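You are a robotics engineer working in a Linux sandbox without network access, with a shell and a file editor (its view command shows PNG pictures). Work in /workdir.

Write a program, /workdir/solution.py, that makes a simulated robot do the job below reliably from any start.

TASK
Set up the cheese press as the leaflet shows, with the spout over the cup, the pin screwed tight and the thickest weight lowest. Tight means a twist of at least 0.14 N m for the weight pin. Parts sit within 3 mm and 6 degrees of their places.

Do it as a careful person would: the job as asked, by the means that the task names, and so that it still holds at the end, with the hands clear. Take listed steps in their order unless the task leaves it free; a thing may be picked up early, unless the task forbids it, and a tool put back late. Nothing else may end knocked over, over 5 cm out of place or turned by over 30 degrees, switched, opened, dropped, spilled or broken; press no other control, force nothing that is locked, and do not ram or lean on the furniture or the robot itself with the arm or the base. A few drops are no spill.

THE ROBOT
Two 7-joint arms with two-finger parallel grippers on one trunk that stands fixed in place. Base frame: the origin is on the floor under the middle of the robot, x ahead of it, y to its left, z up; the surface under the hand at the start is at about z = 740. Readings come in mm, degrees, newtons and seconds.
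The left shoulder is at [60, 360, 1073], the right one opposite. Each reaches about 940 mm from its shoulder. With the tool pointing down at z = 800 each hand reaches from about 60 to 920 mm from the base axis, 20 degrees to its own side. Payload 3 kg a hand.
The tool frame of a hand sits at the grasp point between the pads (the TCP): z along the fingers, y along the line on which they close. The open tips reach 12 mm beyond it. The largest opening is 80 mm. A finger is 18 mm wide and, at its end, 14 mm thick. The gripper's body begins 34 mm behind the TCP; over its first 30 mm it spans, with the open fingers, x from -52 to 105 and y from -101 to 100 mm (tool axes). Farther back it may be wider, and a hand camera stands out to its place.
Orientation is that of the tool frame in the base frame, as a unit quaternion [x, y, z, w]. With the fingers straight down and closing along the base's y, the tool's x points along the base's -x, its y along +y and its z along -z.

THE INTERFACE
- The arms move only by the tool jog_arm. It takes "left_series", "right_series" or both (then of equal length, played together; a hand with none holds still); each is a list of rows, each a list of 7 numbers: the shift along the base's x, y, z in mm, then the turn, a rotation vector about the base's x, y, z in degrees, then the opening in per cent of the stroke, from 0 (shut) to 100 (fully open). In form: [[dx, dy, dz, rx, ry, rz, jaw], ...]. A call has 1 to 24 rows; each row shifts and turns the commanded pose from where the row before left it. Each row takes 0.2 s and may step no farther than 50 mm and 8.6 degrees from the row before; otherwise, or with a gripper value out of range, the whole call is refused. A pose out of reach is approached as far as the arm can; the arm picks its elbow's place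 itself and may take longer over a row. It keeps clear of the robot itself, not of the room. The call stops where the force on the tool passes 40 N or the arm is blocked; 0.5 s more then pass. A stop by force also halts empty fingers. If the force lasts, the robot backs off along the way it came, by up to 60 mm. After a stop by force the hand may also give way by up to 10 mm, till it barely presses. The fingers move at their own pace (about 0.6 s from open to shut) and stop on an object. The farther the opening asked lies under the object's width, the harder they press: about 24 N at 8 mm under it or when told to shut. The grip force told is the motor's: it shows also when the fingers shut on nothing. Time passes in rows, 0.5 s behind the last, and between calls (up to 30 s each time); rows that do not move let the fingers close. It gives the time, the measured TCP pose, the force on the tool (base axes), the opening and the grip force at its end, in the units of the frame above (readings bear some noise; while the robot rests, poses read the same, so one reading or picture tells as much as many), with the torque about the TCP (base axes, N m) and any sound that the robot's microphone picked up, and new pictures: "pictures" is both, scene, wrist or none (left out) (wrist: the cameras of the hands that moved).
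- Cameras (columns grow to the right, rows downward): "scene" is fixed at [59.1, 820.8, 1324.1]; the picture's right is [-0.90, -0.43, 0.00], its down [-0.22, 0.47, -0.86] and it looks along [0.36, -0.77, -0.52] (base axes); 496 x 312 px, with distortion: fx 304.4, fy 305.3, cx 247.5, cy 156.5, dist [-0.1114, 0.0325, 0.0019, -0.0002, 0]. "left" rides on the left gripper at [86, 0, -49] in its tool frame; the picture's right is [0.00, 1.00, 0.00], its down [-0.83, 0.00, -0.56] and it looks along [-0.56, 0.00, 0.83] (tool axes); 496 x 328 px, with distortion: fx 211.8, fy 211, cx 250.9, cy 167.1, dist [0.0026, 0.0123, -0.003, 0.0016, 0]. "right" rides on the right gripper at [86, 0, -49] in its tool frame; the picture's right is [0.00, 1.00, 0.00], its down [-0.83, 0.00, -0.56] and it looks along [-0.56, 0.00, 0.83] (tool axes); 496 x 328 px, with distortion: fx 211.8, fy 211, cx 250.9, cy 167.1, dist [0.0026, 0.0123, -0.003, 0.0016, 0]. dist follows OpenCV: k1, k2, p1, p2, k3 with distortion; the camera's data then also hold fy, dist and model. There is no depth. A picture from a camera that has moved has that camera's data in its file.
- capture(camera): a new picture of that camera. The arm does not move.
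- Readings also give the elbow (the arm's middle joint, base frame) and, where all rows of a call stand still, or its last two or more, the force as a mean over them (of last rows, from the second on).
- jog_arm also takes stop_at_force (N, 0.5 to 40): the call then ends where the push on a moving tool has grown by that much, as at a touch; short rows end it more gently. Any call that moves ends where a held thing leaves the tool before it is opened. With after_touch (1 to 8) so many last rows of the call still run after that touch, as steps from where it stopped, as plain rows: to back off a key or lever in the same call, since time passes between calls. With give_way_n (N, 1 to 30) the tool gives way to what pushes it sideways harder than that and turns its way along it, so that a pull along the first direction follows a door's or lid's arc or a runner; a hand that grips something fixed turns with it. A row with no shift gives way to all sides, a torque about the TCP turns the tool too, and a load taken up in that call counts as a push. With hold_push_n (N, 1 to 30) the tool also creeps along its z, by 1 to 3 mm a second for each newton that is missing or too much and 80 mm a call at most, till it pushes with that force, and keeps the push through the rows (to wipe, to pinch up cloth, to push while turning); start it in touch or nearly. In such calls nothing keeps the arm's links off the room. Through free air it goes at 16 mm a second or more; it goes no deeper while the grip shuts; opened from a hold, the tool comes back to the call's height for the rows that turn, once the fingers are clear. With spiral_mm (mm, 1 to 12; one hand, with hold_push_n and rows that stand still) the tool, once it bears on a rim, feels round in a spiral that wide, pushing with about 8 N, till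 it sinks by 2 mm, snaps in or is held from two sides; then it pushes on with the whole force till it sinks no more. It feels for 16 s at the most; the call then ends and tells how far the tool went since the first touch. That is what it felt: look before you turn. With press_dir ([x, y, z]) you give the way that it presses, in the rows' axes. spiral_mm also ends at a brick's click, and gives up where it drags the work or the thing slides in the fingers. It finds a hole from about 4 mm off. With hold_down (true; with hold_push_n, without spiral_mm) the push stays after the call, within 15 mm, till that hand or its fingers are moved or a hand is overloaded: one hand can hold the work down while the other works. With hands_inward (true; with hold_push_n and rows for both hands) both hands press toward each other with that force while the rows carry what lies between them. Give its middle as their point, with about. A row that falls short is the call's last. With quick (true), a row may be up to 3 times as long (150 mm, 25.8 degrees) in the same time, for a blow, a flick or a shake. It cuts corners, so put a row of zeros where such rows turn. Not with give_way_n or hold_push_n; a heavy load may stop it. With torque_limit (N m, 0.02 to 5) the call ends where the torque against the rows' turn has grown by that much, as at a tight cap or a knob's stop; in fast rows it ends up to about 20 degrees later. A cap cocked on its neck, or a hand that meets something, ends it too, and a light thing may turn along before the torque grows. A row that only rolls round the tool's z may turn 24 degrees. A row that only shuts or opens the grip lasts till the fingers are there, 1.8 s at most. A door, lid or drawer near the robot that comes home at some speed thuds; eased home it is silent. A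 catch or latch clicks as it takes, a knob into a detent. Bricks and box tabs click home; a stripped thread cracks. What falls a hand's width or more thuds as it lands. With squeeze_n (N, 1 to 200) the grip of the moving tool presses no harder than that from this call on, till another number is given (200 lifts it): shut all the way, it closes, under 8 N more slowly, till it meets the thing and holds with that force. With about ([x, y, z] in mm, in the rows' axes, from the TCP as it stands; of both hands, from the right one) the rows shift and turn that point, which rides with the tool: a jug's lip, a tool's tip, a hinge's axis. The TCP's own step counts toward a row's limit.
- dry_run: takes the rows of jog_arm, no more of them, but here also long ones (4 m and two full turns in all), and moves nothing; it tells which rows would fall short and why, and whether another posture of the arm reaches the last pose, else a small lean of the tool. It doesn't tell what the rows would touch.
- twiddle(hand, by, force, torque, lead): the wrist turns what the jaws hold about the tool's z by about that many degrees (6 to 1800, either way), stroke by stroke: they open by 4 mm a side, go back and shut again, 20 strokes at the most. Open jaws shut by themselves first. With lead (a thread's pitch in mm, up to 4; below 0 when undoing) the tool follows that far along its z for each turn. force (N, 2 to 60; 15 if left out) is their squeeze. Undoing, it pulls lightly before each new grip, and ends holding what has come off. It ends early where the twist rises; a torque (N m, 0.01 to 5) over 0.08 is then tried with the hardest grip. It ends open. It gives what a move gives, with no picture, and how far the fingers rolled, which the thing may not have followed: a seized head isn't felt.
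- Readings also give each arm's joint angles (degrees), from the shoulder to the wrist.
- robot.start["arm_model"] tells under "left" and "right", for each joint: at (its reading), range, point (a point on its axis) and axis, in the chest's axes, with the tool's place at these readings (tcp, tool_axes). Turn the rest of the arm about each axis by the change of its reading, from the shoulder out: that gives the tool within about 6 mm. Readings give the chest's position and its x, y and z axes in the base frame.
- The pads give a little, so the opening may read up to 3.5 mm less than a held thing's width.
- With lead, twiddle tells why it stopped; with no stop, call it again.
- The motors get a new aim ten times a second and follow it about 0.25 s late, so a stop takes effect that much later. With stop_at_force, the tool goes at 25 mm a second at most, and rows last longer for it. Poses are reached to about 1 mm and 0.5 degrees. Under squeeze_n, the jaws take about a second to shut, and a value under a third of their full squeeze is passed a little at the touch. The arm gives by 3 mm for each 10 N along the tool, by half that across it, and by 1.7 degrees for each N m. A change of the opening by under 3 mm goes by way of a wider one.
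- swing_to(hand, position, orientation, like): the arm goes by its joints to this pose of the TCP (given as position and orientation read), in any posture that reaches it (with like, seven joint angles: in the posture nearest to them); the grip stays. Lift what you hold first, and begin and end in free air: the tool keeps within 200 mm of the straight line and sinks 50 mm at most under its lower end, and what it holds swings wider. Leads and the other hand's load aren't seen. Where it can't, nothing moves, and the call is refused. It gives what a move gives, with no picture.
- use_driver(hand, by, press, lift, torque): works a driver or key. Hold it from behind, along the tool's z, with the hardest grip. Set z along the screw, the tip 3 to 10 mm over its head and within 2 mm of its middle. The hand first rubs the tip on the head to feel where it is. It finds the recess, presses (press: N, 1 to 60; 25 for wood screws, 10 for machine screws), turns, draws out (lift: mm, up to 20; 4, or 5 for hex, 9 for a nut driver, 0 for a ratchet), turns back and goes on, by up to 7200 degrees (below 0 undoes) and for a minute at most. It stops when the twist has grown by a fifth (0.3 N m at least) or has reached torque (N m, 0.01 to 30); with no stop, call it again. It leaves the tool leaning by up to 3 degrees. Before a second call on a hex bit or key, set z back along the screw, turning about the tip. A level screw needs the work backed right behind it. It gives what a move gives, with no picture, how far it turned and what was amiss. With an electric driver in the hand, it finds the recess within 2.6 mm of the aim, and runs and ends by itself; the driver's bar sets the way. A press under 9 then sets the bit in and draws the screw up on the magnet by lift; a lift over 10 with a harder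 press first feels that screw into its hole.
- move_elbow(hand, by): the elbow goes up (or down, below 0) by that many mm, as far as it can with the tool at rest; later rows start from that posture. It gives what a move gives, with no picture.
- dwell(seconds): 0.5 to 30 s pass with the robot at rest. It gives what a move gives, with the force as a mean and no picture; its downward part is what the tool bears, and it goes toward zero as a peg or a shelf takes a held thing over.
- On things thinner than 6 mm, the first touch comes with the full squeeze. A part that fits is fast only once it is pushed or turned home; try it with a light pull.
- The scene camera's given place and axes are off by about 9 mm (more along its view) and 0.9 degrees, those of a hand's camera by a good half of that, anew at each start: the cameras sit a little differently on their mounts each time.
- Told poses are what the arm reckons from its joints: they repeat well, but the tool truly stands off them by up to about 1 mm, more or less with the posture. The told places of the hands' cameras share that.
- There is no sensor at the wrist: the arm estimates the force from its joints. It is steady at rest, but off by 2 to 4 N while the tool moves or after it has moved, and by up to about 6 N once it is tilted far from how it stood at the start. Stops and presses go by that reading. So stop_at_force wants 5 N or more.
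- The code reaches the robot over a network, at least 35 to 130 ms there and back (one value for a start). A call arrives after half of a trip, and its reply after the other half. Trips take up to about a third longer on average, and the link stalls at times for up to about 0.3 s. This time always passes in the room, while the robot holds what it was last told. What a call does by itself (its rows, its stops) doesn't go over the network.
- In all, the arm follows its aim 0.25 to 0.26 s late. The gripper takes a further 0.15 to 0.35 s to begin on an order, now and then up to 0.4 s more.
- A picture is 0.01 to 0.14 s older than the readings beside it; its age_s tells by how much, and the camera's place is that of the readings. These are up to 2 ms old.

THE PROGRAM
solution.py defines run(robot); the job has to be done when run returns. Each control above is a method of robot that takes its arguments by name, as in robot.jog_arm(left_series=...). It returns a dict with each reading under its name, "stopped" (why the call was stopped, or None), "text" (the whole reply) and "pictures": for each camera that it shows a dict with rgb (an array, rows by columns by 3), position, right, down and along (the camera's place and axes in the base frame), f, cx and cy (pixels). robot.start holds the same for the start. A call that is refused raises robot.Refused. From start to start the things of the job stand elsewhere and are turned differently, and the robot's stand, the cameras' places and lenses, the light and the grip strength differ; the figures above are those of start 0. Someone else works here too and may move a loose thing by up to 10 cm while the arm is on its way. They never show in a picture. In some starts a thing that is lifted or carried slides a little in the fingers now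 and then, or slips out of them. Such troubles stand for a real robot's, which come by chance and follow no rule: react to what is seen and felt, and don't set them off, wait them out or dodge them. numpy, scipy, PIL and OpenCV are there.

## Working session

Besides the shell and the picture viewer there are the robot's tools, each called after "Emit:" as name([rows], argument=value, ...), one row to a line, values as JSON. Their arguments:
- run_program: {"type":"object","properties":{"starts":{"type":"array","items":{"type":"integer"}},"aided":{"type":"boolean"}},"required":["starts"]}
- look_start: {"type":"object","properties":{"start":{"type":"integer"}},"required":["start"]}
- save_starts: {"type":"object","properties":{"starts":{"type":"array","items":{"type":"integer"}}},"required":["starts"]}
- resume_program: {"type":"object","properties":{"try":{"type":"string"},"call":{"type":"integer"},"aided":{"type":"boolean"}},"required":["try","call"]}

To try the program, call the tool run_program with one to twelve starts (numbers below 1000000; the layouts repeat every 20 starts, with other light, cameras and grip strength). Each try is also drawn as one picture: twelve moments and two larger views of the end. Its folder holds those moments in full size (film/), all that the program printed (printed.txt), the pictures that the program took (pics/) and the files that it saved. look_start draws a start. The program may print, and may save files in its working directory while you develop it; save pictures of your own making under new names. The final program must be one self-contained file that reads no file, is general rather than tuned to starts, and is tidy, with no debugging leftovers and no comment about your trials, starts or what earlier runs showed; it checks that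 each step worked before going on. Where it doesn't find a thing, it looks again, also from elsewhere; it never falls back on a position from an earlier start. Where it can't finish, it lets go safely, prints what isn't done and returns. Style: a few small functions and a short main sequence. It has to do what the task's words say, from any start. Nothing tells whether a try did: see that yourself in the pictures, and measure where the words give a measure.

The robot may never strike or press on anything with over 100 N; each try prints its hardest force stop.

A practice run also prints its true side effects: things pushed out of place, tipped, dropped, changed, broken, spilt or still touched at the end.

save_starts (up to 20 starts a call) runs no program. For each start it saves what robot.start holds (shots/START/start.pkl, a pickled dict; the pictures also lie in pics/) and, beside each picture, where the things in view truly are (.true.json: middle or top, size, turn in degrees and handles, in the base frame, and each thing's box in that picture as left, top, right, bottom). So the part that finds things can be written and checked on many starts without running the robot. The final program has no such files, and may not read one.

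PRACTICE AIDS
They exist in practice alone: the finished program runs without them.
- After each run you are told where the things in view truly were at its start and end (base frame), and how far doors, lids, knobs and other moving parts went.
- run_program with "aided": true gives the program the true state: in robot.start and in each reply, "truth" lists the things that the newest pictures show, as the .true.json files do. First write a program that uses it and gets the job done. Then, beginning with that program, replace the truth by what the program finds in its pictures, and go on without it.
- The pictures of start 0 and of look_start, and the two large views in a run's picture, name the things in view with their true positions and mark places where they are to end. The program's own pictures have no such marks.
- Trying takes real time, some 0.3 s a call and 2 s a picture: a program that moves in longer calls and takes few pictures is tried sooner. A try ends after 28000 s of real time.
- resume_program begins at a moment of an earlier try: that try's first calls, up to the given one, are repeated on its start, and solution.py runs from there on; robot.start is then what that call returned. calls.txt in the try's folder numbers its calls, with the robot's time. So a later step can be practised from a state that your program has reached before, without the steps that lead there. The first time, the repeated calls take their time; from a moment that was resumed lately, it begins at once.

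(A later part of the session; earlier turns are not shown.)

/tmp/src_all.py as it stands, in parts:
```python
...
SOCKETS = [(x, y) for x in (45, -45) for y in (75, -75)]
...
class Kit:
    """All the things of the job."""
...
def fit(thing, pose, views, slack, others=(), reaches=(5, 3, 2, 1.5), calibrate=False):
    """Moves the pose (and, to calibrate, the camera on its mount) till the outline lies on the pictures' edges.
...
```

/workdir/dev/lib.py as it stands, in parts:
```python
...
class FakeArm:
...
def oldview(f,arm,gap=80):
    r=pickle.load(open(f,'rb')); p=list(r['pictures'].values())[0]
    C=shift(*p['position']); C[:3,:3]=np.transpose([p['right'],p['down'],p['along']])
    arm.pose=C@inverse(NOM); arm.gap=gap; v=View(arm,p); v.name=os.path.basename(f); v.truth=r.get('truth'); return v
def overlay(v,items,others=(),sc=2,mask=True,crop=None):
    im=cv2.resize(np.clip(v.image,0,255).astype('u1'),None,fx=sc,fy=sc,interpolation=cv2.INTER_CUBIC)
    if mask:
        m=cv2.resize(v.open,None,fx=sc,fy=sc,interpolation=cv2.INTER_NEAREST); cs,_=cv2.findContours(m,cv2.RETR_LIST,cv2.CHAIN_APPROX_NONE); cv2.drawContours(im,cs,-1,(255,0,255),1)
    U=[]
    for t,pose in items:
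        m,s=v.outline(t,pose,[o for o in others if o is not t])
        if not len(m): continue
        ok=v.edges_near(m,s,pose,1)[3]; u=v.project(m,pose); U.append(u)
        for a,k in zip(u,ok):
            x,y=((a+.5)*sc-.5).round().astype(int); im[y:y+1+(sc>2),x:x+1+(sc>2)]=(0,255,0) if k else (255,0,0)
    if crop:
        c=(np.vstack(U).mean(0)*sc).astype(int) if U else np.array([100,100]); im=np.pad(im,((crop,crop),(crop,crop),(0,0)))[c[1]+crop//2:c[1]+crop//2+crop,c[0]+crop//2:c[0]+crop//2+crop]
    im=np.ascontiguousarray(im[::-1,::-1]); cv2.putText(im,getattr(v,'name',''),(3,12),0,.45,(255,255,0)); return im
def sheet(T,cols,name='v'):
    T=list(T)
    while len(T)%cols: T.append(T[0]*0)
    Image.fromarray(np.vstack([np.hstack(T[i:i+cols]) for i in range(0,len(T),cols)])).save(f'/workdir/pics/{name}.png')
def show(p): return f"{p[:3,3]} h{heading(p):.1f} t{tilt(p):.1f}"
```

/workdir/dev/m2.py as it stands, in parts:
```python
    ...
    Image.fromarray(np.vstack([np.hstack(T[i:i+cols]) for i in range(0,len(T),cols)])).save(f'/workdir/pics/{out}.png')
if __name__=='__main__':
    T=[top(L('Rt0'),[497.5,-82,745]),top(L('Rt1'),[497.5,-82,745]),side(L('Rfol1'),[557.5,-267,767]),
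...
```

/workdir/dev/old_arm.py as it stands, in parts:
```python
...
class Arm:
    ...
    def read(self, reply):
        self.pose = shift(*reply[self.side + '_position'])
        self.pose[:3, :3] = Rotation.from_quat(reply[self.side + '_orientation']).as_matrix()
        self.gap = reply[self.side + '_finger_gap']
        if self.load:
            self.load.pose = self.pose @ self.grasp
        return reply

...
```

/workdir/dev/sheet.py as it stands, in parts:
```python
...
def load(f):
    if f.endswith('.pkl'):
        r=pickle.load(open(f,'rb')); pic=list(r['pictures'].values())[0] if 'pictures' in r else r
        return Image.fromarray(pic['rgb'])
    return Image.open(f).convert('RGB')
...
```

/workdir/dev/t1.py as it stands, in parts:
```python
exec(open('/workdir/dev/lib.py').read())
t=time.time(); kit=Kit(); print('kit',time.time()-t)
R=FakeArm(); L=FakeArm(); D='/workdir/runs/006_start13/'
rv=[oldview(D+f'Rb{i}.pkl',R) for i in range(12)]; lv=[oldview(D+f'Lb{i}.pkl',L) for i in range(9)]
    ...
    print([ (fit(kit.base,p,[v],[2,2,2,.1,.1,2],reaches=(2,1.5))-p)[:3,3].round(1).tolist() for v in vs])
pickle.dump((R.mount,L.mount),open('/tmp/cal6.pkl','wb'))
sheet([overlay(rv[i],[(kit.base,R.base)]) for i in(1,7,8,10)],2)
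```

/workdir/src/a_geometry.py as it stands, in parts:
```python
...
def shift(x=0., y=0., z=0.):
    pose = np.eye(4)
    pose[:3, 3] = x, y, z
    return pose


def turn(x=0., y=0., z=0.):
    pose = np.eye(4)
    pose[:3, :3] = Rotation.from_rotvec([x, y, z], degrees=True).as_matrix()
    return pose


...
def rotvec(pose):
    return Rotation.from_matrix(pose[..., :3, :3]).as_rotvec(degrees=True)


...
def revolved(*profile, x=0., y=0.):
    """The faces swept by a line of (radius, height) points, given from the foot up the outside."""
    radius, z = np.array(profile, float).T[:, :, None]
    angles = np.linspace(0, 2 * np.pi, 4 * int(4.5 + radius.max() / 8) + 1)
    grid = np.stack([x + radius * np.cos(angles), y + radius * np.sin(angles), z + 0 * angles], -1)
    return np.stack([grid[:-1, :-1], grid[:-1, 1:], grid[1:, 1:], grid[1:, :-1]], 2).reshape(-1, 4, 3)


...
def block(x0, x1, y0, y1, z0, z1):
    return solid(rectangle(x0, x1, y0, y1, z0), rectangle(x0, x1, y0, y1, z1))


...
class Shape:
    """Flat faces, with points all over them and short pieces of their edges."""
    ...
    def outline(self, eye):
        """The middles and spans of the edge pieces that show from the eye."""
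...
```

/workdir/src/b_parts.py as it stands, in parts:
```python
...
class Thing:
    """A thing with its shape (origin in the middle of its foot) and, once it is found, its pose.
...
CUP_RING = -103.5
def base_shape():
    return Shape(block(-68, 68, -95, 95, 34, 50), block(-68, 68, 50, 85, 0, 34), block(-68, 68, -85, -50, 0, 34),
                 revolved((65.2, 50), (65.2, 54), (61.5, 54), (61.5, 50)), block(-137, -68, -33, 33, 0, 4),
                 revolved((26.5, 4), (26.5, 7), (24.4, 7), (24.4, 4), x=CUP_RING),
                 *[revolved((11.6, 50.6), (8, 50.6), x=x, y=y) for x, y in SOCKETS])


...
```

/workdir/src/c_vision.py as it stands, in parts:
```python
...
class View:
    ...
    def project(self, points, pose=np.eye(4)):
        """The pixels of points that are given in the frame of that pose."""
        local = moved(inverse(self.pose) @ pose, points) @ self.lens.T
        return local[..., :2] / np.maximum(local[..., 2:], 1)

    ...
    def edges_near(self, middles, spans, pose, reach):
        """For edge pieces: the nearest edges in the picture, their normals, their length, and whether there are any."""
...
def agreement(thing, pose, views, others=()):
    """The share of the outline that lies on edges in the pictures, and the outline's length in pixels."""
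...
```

View /workdir/pics/v.png

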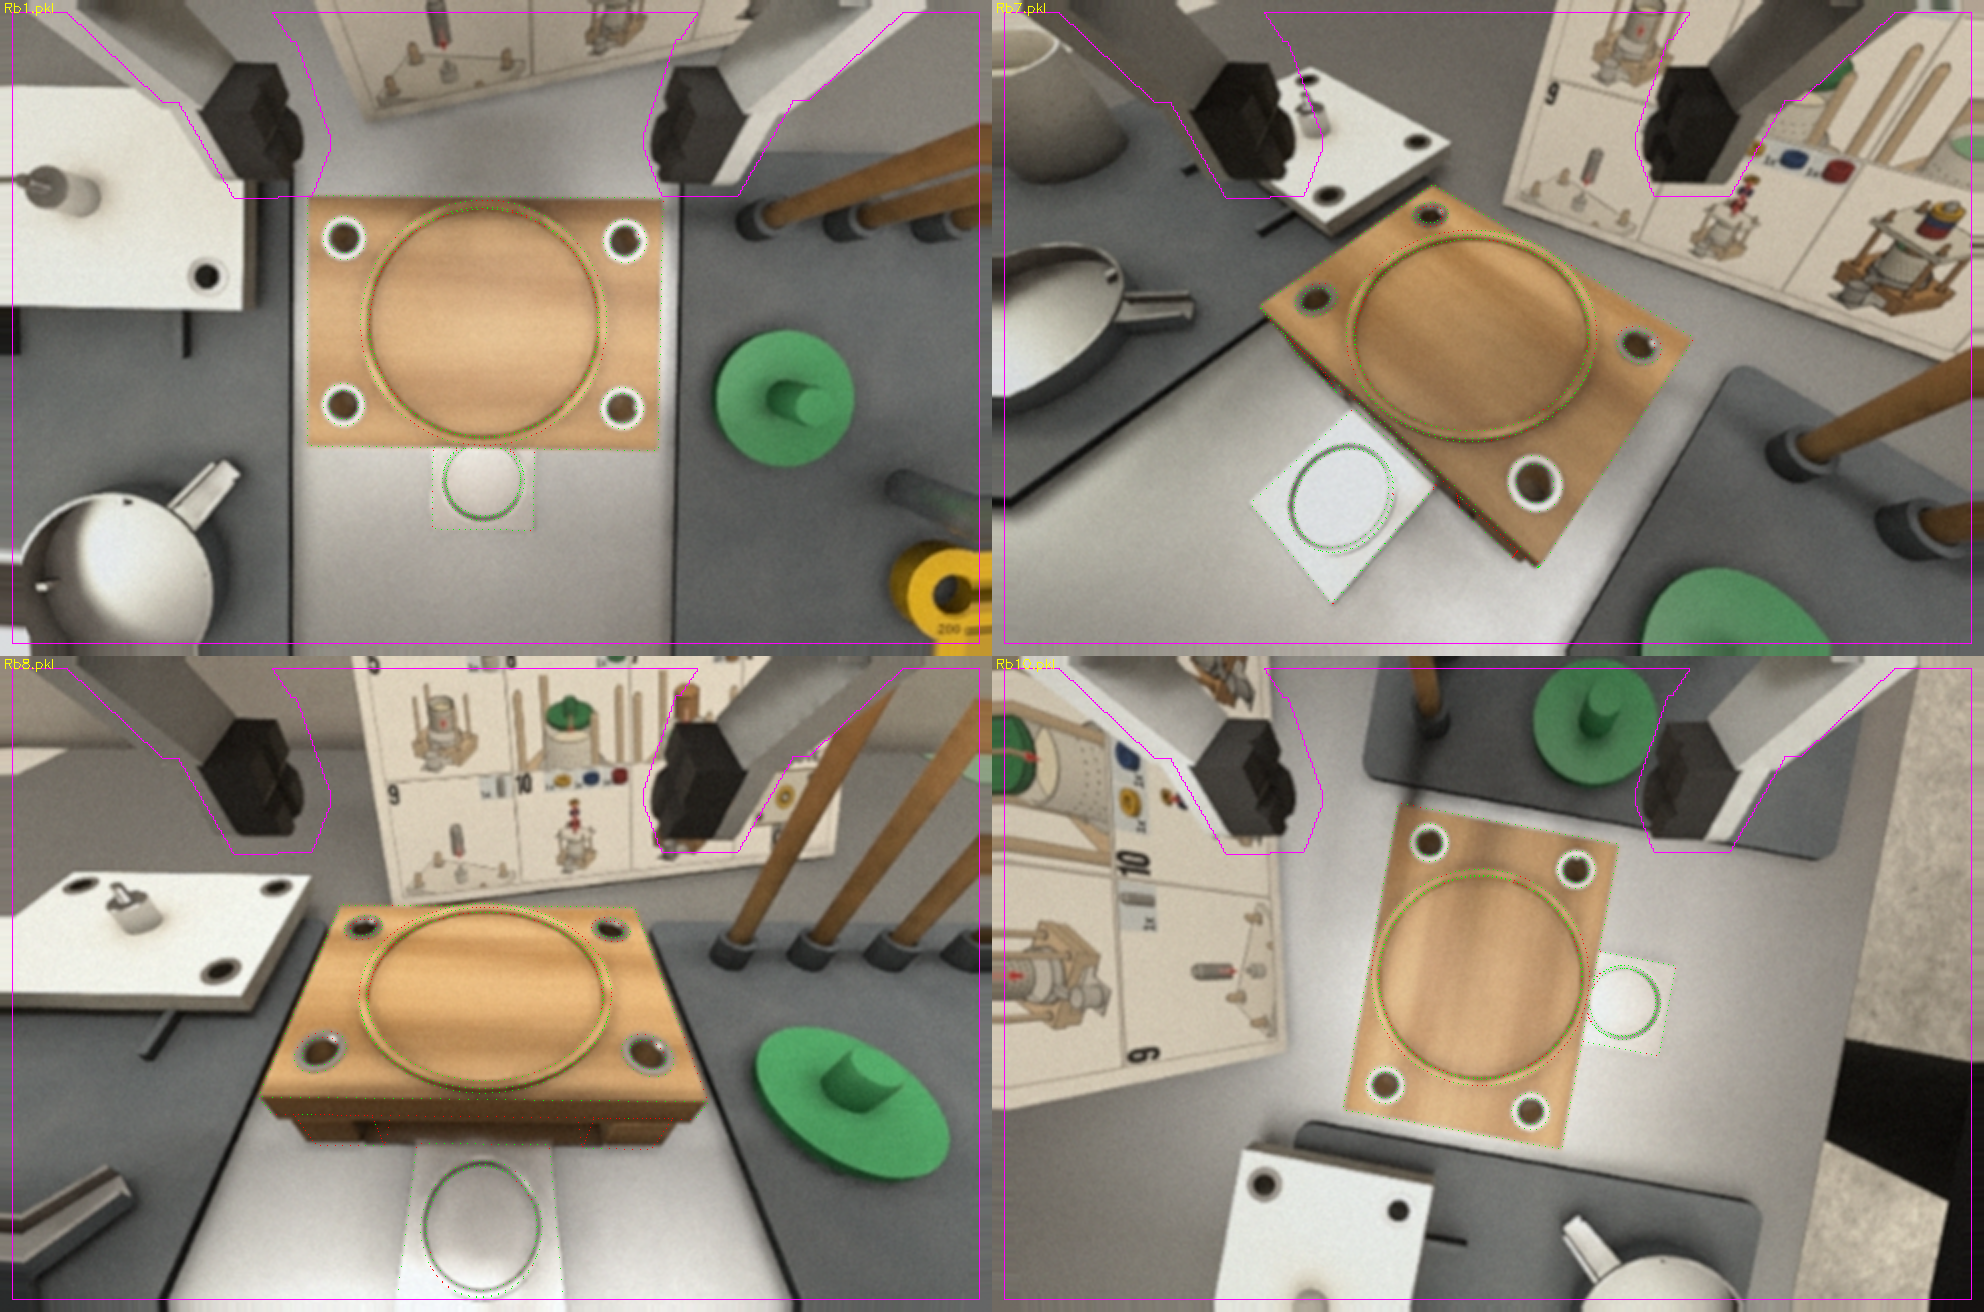

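```bash
cd /workdir && cat > dev/t2.py <<'E'
exec(open('/workdir/dev/lib.py').read())
kit=Kit(); R=FakeArm(); L=FakeArm(); D='/workdir/runs/006_start13/'
R.mount,L.mount=pickle.load(open('/tmp/cal6.pkl','rb'))
V=lambda *ns:[oldview(D+n+'.pkl',R if n[0]=='R' else L) for n in ns]
def cost(t,pose,vs):
    c=0;n=0
    for v in vs:
        m,s=v.outline(t,pose)
        if not len(m): continue
        px,nr,sz,ok=v.edges_near(m,s,pose,2); e=((v.project(m,pose)-px)*nr).sum(1)
        c+=(sz*np.where(ok,e**2/(e**2+.5**2),1)).sum(); n+=sz.sum()
    return c/n
def tune(name,build,x,pose,vs,steps=(2,1,.5,.25),slack=(3,3,2,.1,.1,3),fixed=()):
    x=dict(x); t=Thing(name,build(**x)); pose=fit(t,pose,vs,slack); best=cost(t,pose,vs); c0=best
    for st in steps:
        for k in x:
            if k in fixed: continue
            for sg in(1,-1):
                n=0
                while n<4:
                    y=dict(x); y[k]+=sg*st; u=Thing(name,build(**y)); c=cost(u,pose,vs)
                    if c<best-1e-4: best,x,t=c,y,u; n+=1
                    else: break
        pose=fit(t,pose,vs,slack,reaches=(2,1.5)); best=cost(t,pose,vs)
    print(name,round(c0,3),round(best,3),x,show(pose),rotvec(pose),flush=True); return t,pose
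if __name__=='__main__':
    vs=V('Rb1','Rb3','Rb7','Rb8','Rb9','Rb10','Rb11','Rt0','Rt1','Rfol1')
    def b(zs,lx,l0,l1,r0,r1,zr,tx,tw,tz,c0,c1,cz,cx,s0,s1,sz):
        return Shape(block(-68, 68, -95, 95, zs, 50), block(-lx, lx, l0, l1, 0, zs), block(-lx, lx, -l1, -l0, 0, zs),
                 revolved((r1, 50), (r1, zr), (r0, zr), (r0, 50)), block(tx, -60, -tw, tw, 0, tz),
                 revolved((c1, tz), (c1, cz), (c0, cz), (c0, tz), x=cx),
                 *[revolved((s1, sz), (s0, sz), x=x, y=y) for x, y in SOCKETS])
    t,p=tune('base',b,dict(zs=32,lx=66,l0=54,l1=87,r0=61.5,r1=65.2,zr=54,tx=-137,tw=33,tz=4,c0=24.4,c1=26.5,cz=7,cx=-103.5,s0=8,s1=11.6,sz=50.6),shift(602,-82,739),vs)
    sheet([overlay(v,[(t,p)],sc=3,crop=900) for v in (vs[3],vs[7],vs[8],vs[9])],2)
E
sed -i 's/im\[y:y+1+(sc>2),x:x+1+(sc>2)\]/im[y:y+2,x:x+2]/' dev/lib.py; time python3 dev/t2.py
```

```text
base 0.497 0.394 {'zs': 28.75, 'lx': 60.5, 'l0': 54, 'l1': 87.5, 'r0': 59.75, 'r1': 65.45, 'zr': 54, 'tx': -136.25, 'tw': 33, 'tz': 5.5, 'c0': 26.4, 'c1': 26.5, 'cz': 5.75, 'cx': -103.5, 's0': 7.75, 's1': 11.85, 'sz': 50.85} [601.76 -81.99 738.75] h0.1 t0.1 [-0.02 -0.14  0.1 ]
real	0m17.960s
user	0m34.027s
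sys	0m0.104s
```

View /workdir/pics/v.png

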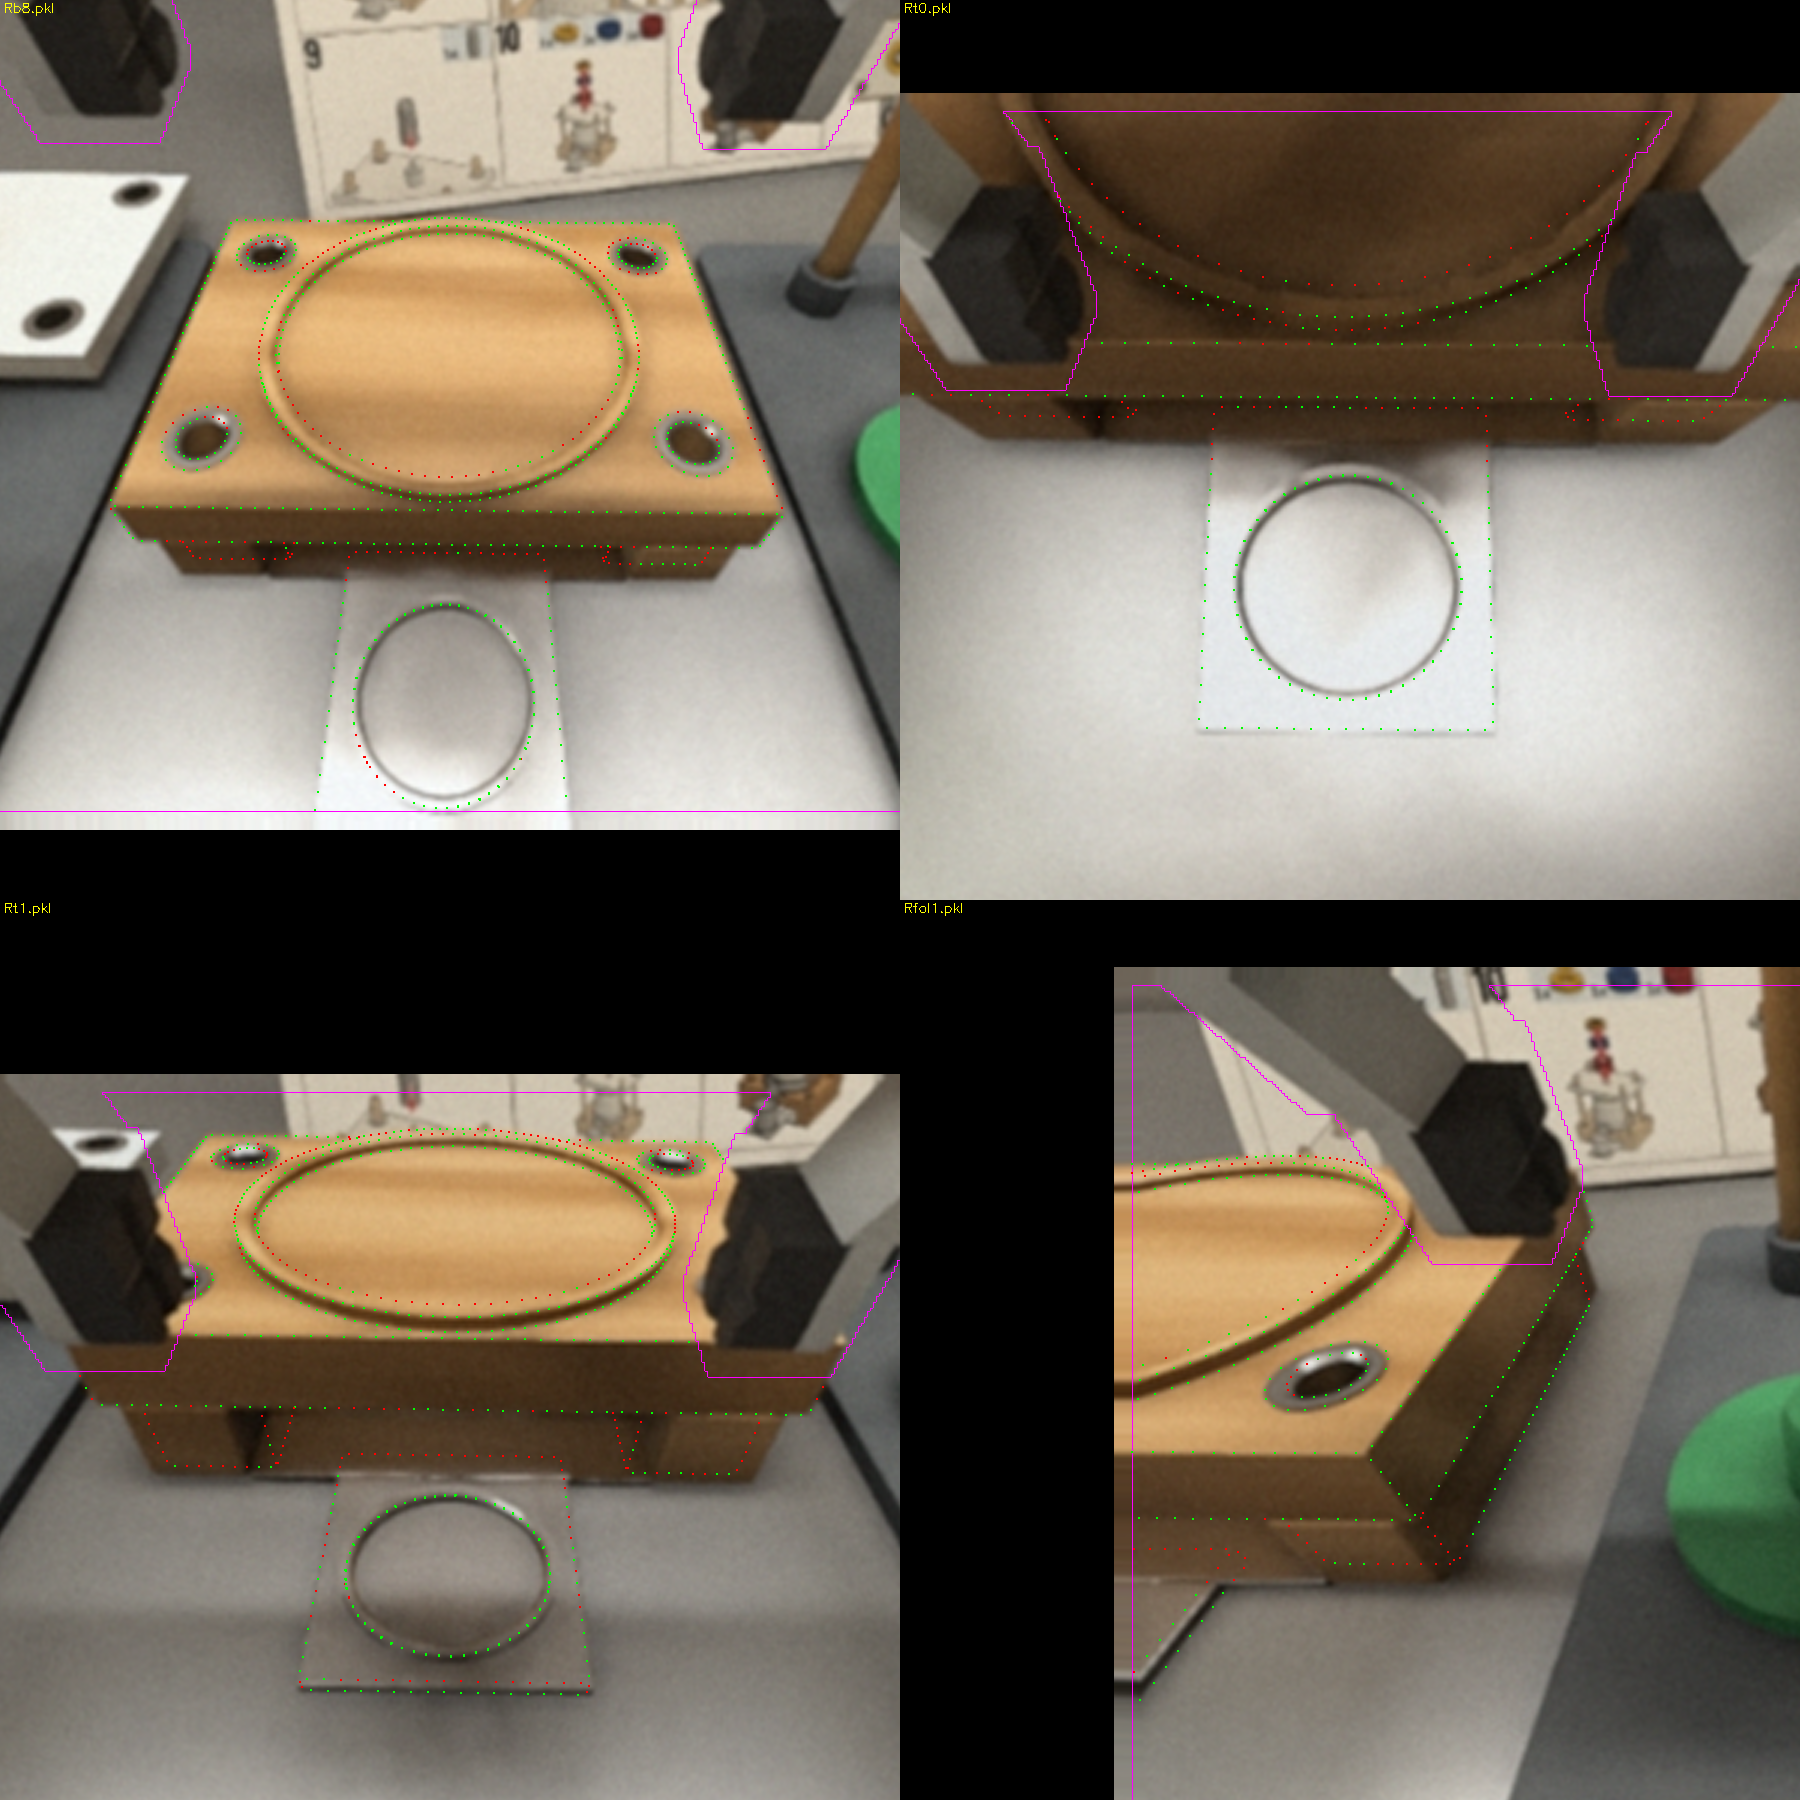

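```bash
cd /workdir && python3 - <<'E'
s=open('src/b_parts.py').read()
s=s.replace("""block(-68, 68, -95, 95, 34, 50), block(-68, 68, 50, 85, 0, 34), block(-68, 68, -85, -50, 0, 34),
                 revolved((65.2, 50), (65.2, 54), (61.5, 54), (61.5, 50)), block(-137, -68, -33, 33, 0, 4),
                 revolved((26.5, 4), (26.5, 7), (24.4, 7), (24.4, 4), x=CUP_RING),
                 *[revolved((11.6, 50.6), (8, 50.6), x=x, y=y) for x, y in SOCKETS])""","""block(-68, 68, -95, 95, 28, 50), block(-65, 65, -92, 92, 0, 28), block(-136.5, -68, -33, 33, 0, 3.5),
                 revolved((65.2, 50), (65.2, 54), (61.3, 54), (61.3, 50)),
                 revolved((27, 3.5), (27, 7), (24.4, 7), (24.4, 3.5), x=CUP_RING),
                 *[revolved((11.8, 50.7), (8, 50.7), x=x, y=y) for x, y in SOCKETS])""")
open('src/b_parts.py','w').write(s)
E
cat > dev/t3.py <<'E'
exec(open('/workdir/dev/t2.py').read().split("if __name__")[0])
rv=V(*[f'Rb{i}' for i in range(12)]); lv=V(*[f'Lb{i}' for i in range(9)])
for A,vs in((R,rv),(L,lv)):
    p=fit(kit.base,shift(602,-82,740),vs,[20,20,10,.02,.02,10],reaches=(3,2,1.5,1.5),calibrate=True); print(show(p),A.mount[:3,3],rotvec(A.mount))
pickle.dump((R.mount,L.mount),open('/tmp/cal6.pkl','wb'))
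T=[]
for t,p,vs in [(kit.tray,shift(436.4,138.8,749)@turn(z=139),V('Ltray0','Ltray1','Ltray2','Ltray3')),(kit.plate,shift(673,154,757),V('Lplate0','Lplate1','Lplate2','Lplate3')),(kit.mould,shift(529,324,749),V('Lmould0','Lmould1','Lmould2','Lmould3'))]:
    p=fit(t,p,vs,[3,3,3,.1,.1,5]); print(t.name,show(p),[round(agreement(t,p,[v])[0],2) for v in vs]); T+=[overlay(v,[(t,p)],crop=600,sc=2) for v in vs[1:]]
sheet(T,3,'v');T=[]
for t,p,vs in [(kit.cup,shift(585,-557,744),V('Rcup0','Rcup1')),(kit.follower,shift(557.5,-267,747),V('Rfol0','Rfol1')),(kit.pin,shift(499.5,-350,747),V('Rpin0','Rpin1','Rthin1')),(kit.pusher,shift(497,-568,739),V('Rpush0','Rpush1')),(kit.weights[0],shift(411.5,-462,747),V('Rthick0','Rthick1')),(kit.weights[2],shift(437.5,-372,747),V('Rthin0','Rthin1')),(kit.posts[0],shift(667,-362,747),V('Rpost0','Rpost1'))]:
    p=fit(t,p,vs,[3,3,3,8,8,5],reaches=(8,5,3,2,1.5)); print(t.name,show(p),[round(agreement(t,p,[v])[0],2) for v in vs]); T+=[overlay(v,[(t,p)],crop=500,sc=3) for v in vs]
sheet(T,4,'w')
E
python3 dev/t3.py
```

```text
[601.78 -82.02 738.75] h0.2 t0.0 [-4.04  3.56  3.51] [ 0.8   0.34 -0.73]
[602.96 -82.22 740.97] h0.2 t0.0 [-0.36 -2.2   1.13] [ 0.25 -0.2  -0.35]
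tray [438.37 138.78 749.28] h139.0 t0.1 [np.float64(0.91), np.float64(0.75), np.float64(0.79), np.float64(0.82)]
plate [674.35 153.93 757.94] h-0.3 t0.1 [np.float64(0.92), np.float64(0.94), np.float64(0.93), np.float64(0.96)]
mould [529.26 323.15 749.28] h6.3 t0.1 [np.float64(0.64), np.float64(0.6), np.float64(0.68), np.float64(0.54)]
cup [ 585.06 -553.01  743.73] h-2.0 t11.3 [np.float64(0.74), np.float64(0.68)]
follower [ 557.75 -267.26  746.89] h-0.4 t0.1 [np.float64(0.96), np.float64(0.78)]
pin [ 499.81 -349.77  747.19] h-0.6 t0.2 [np.float64(0.9), np.float64(0.87), np.float64(0.82)]
pusher [ 497.35 -567.55  738.28] h-2.2 t0.9 [np.float64(0.63), np.float64(0.76)]
thick weight [ 411.43 -461.72  747.64] h1.2 t0.1 [np.float64(0.88), np.float64(0.88)]
thin weight [ 437.41 -371.84  747.72] h0.7 t0.5 [np.float64(0.76), np.float64(0.81)]
post [ 665.25 -361.65  746.93] h-1.6 t1.0 [np.float64(0.72), np.float64(0.82)]
```

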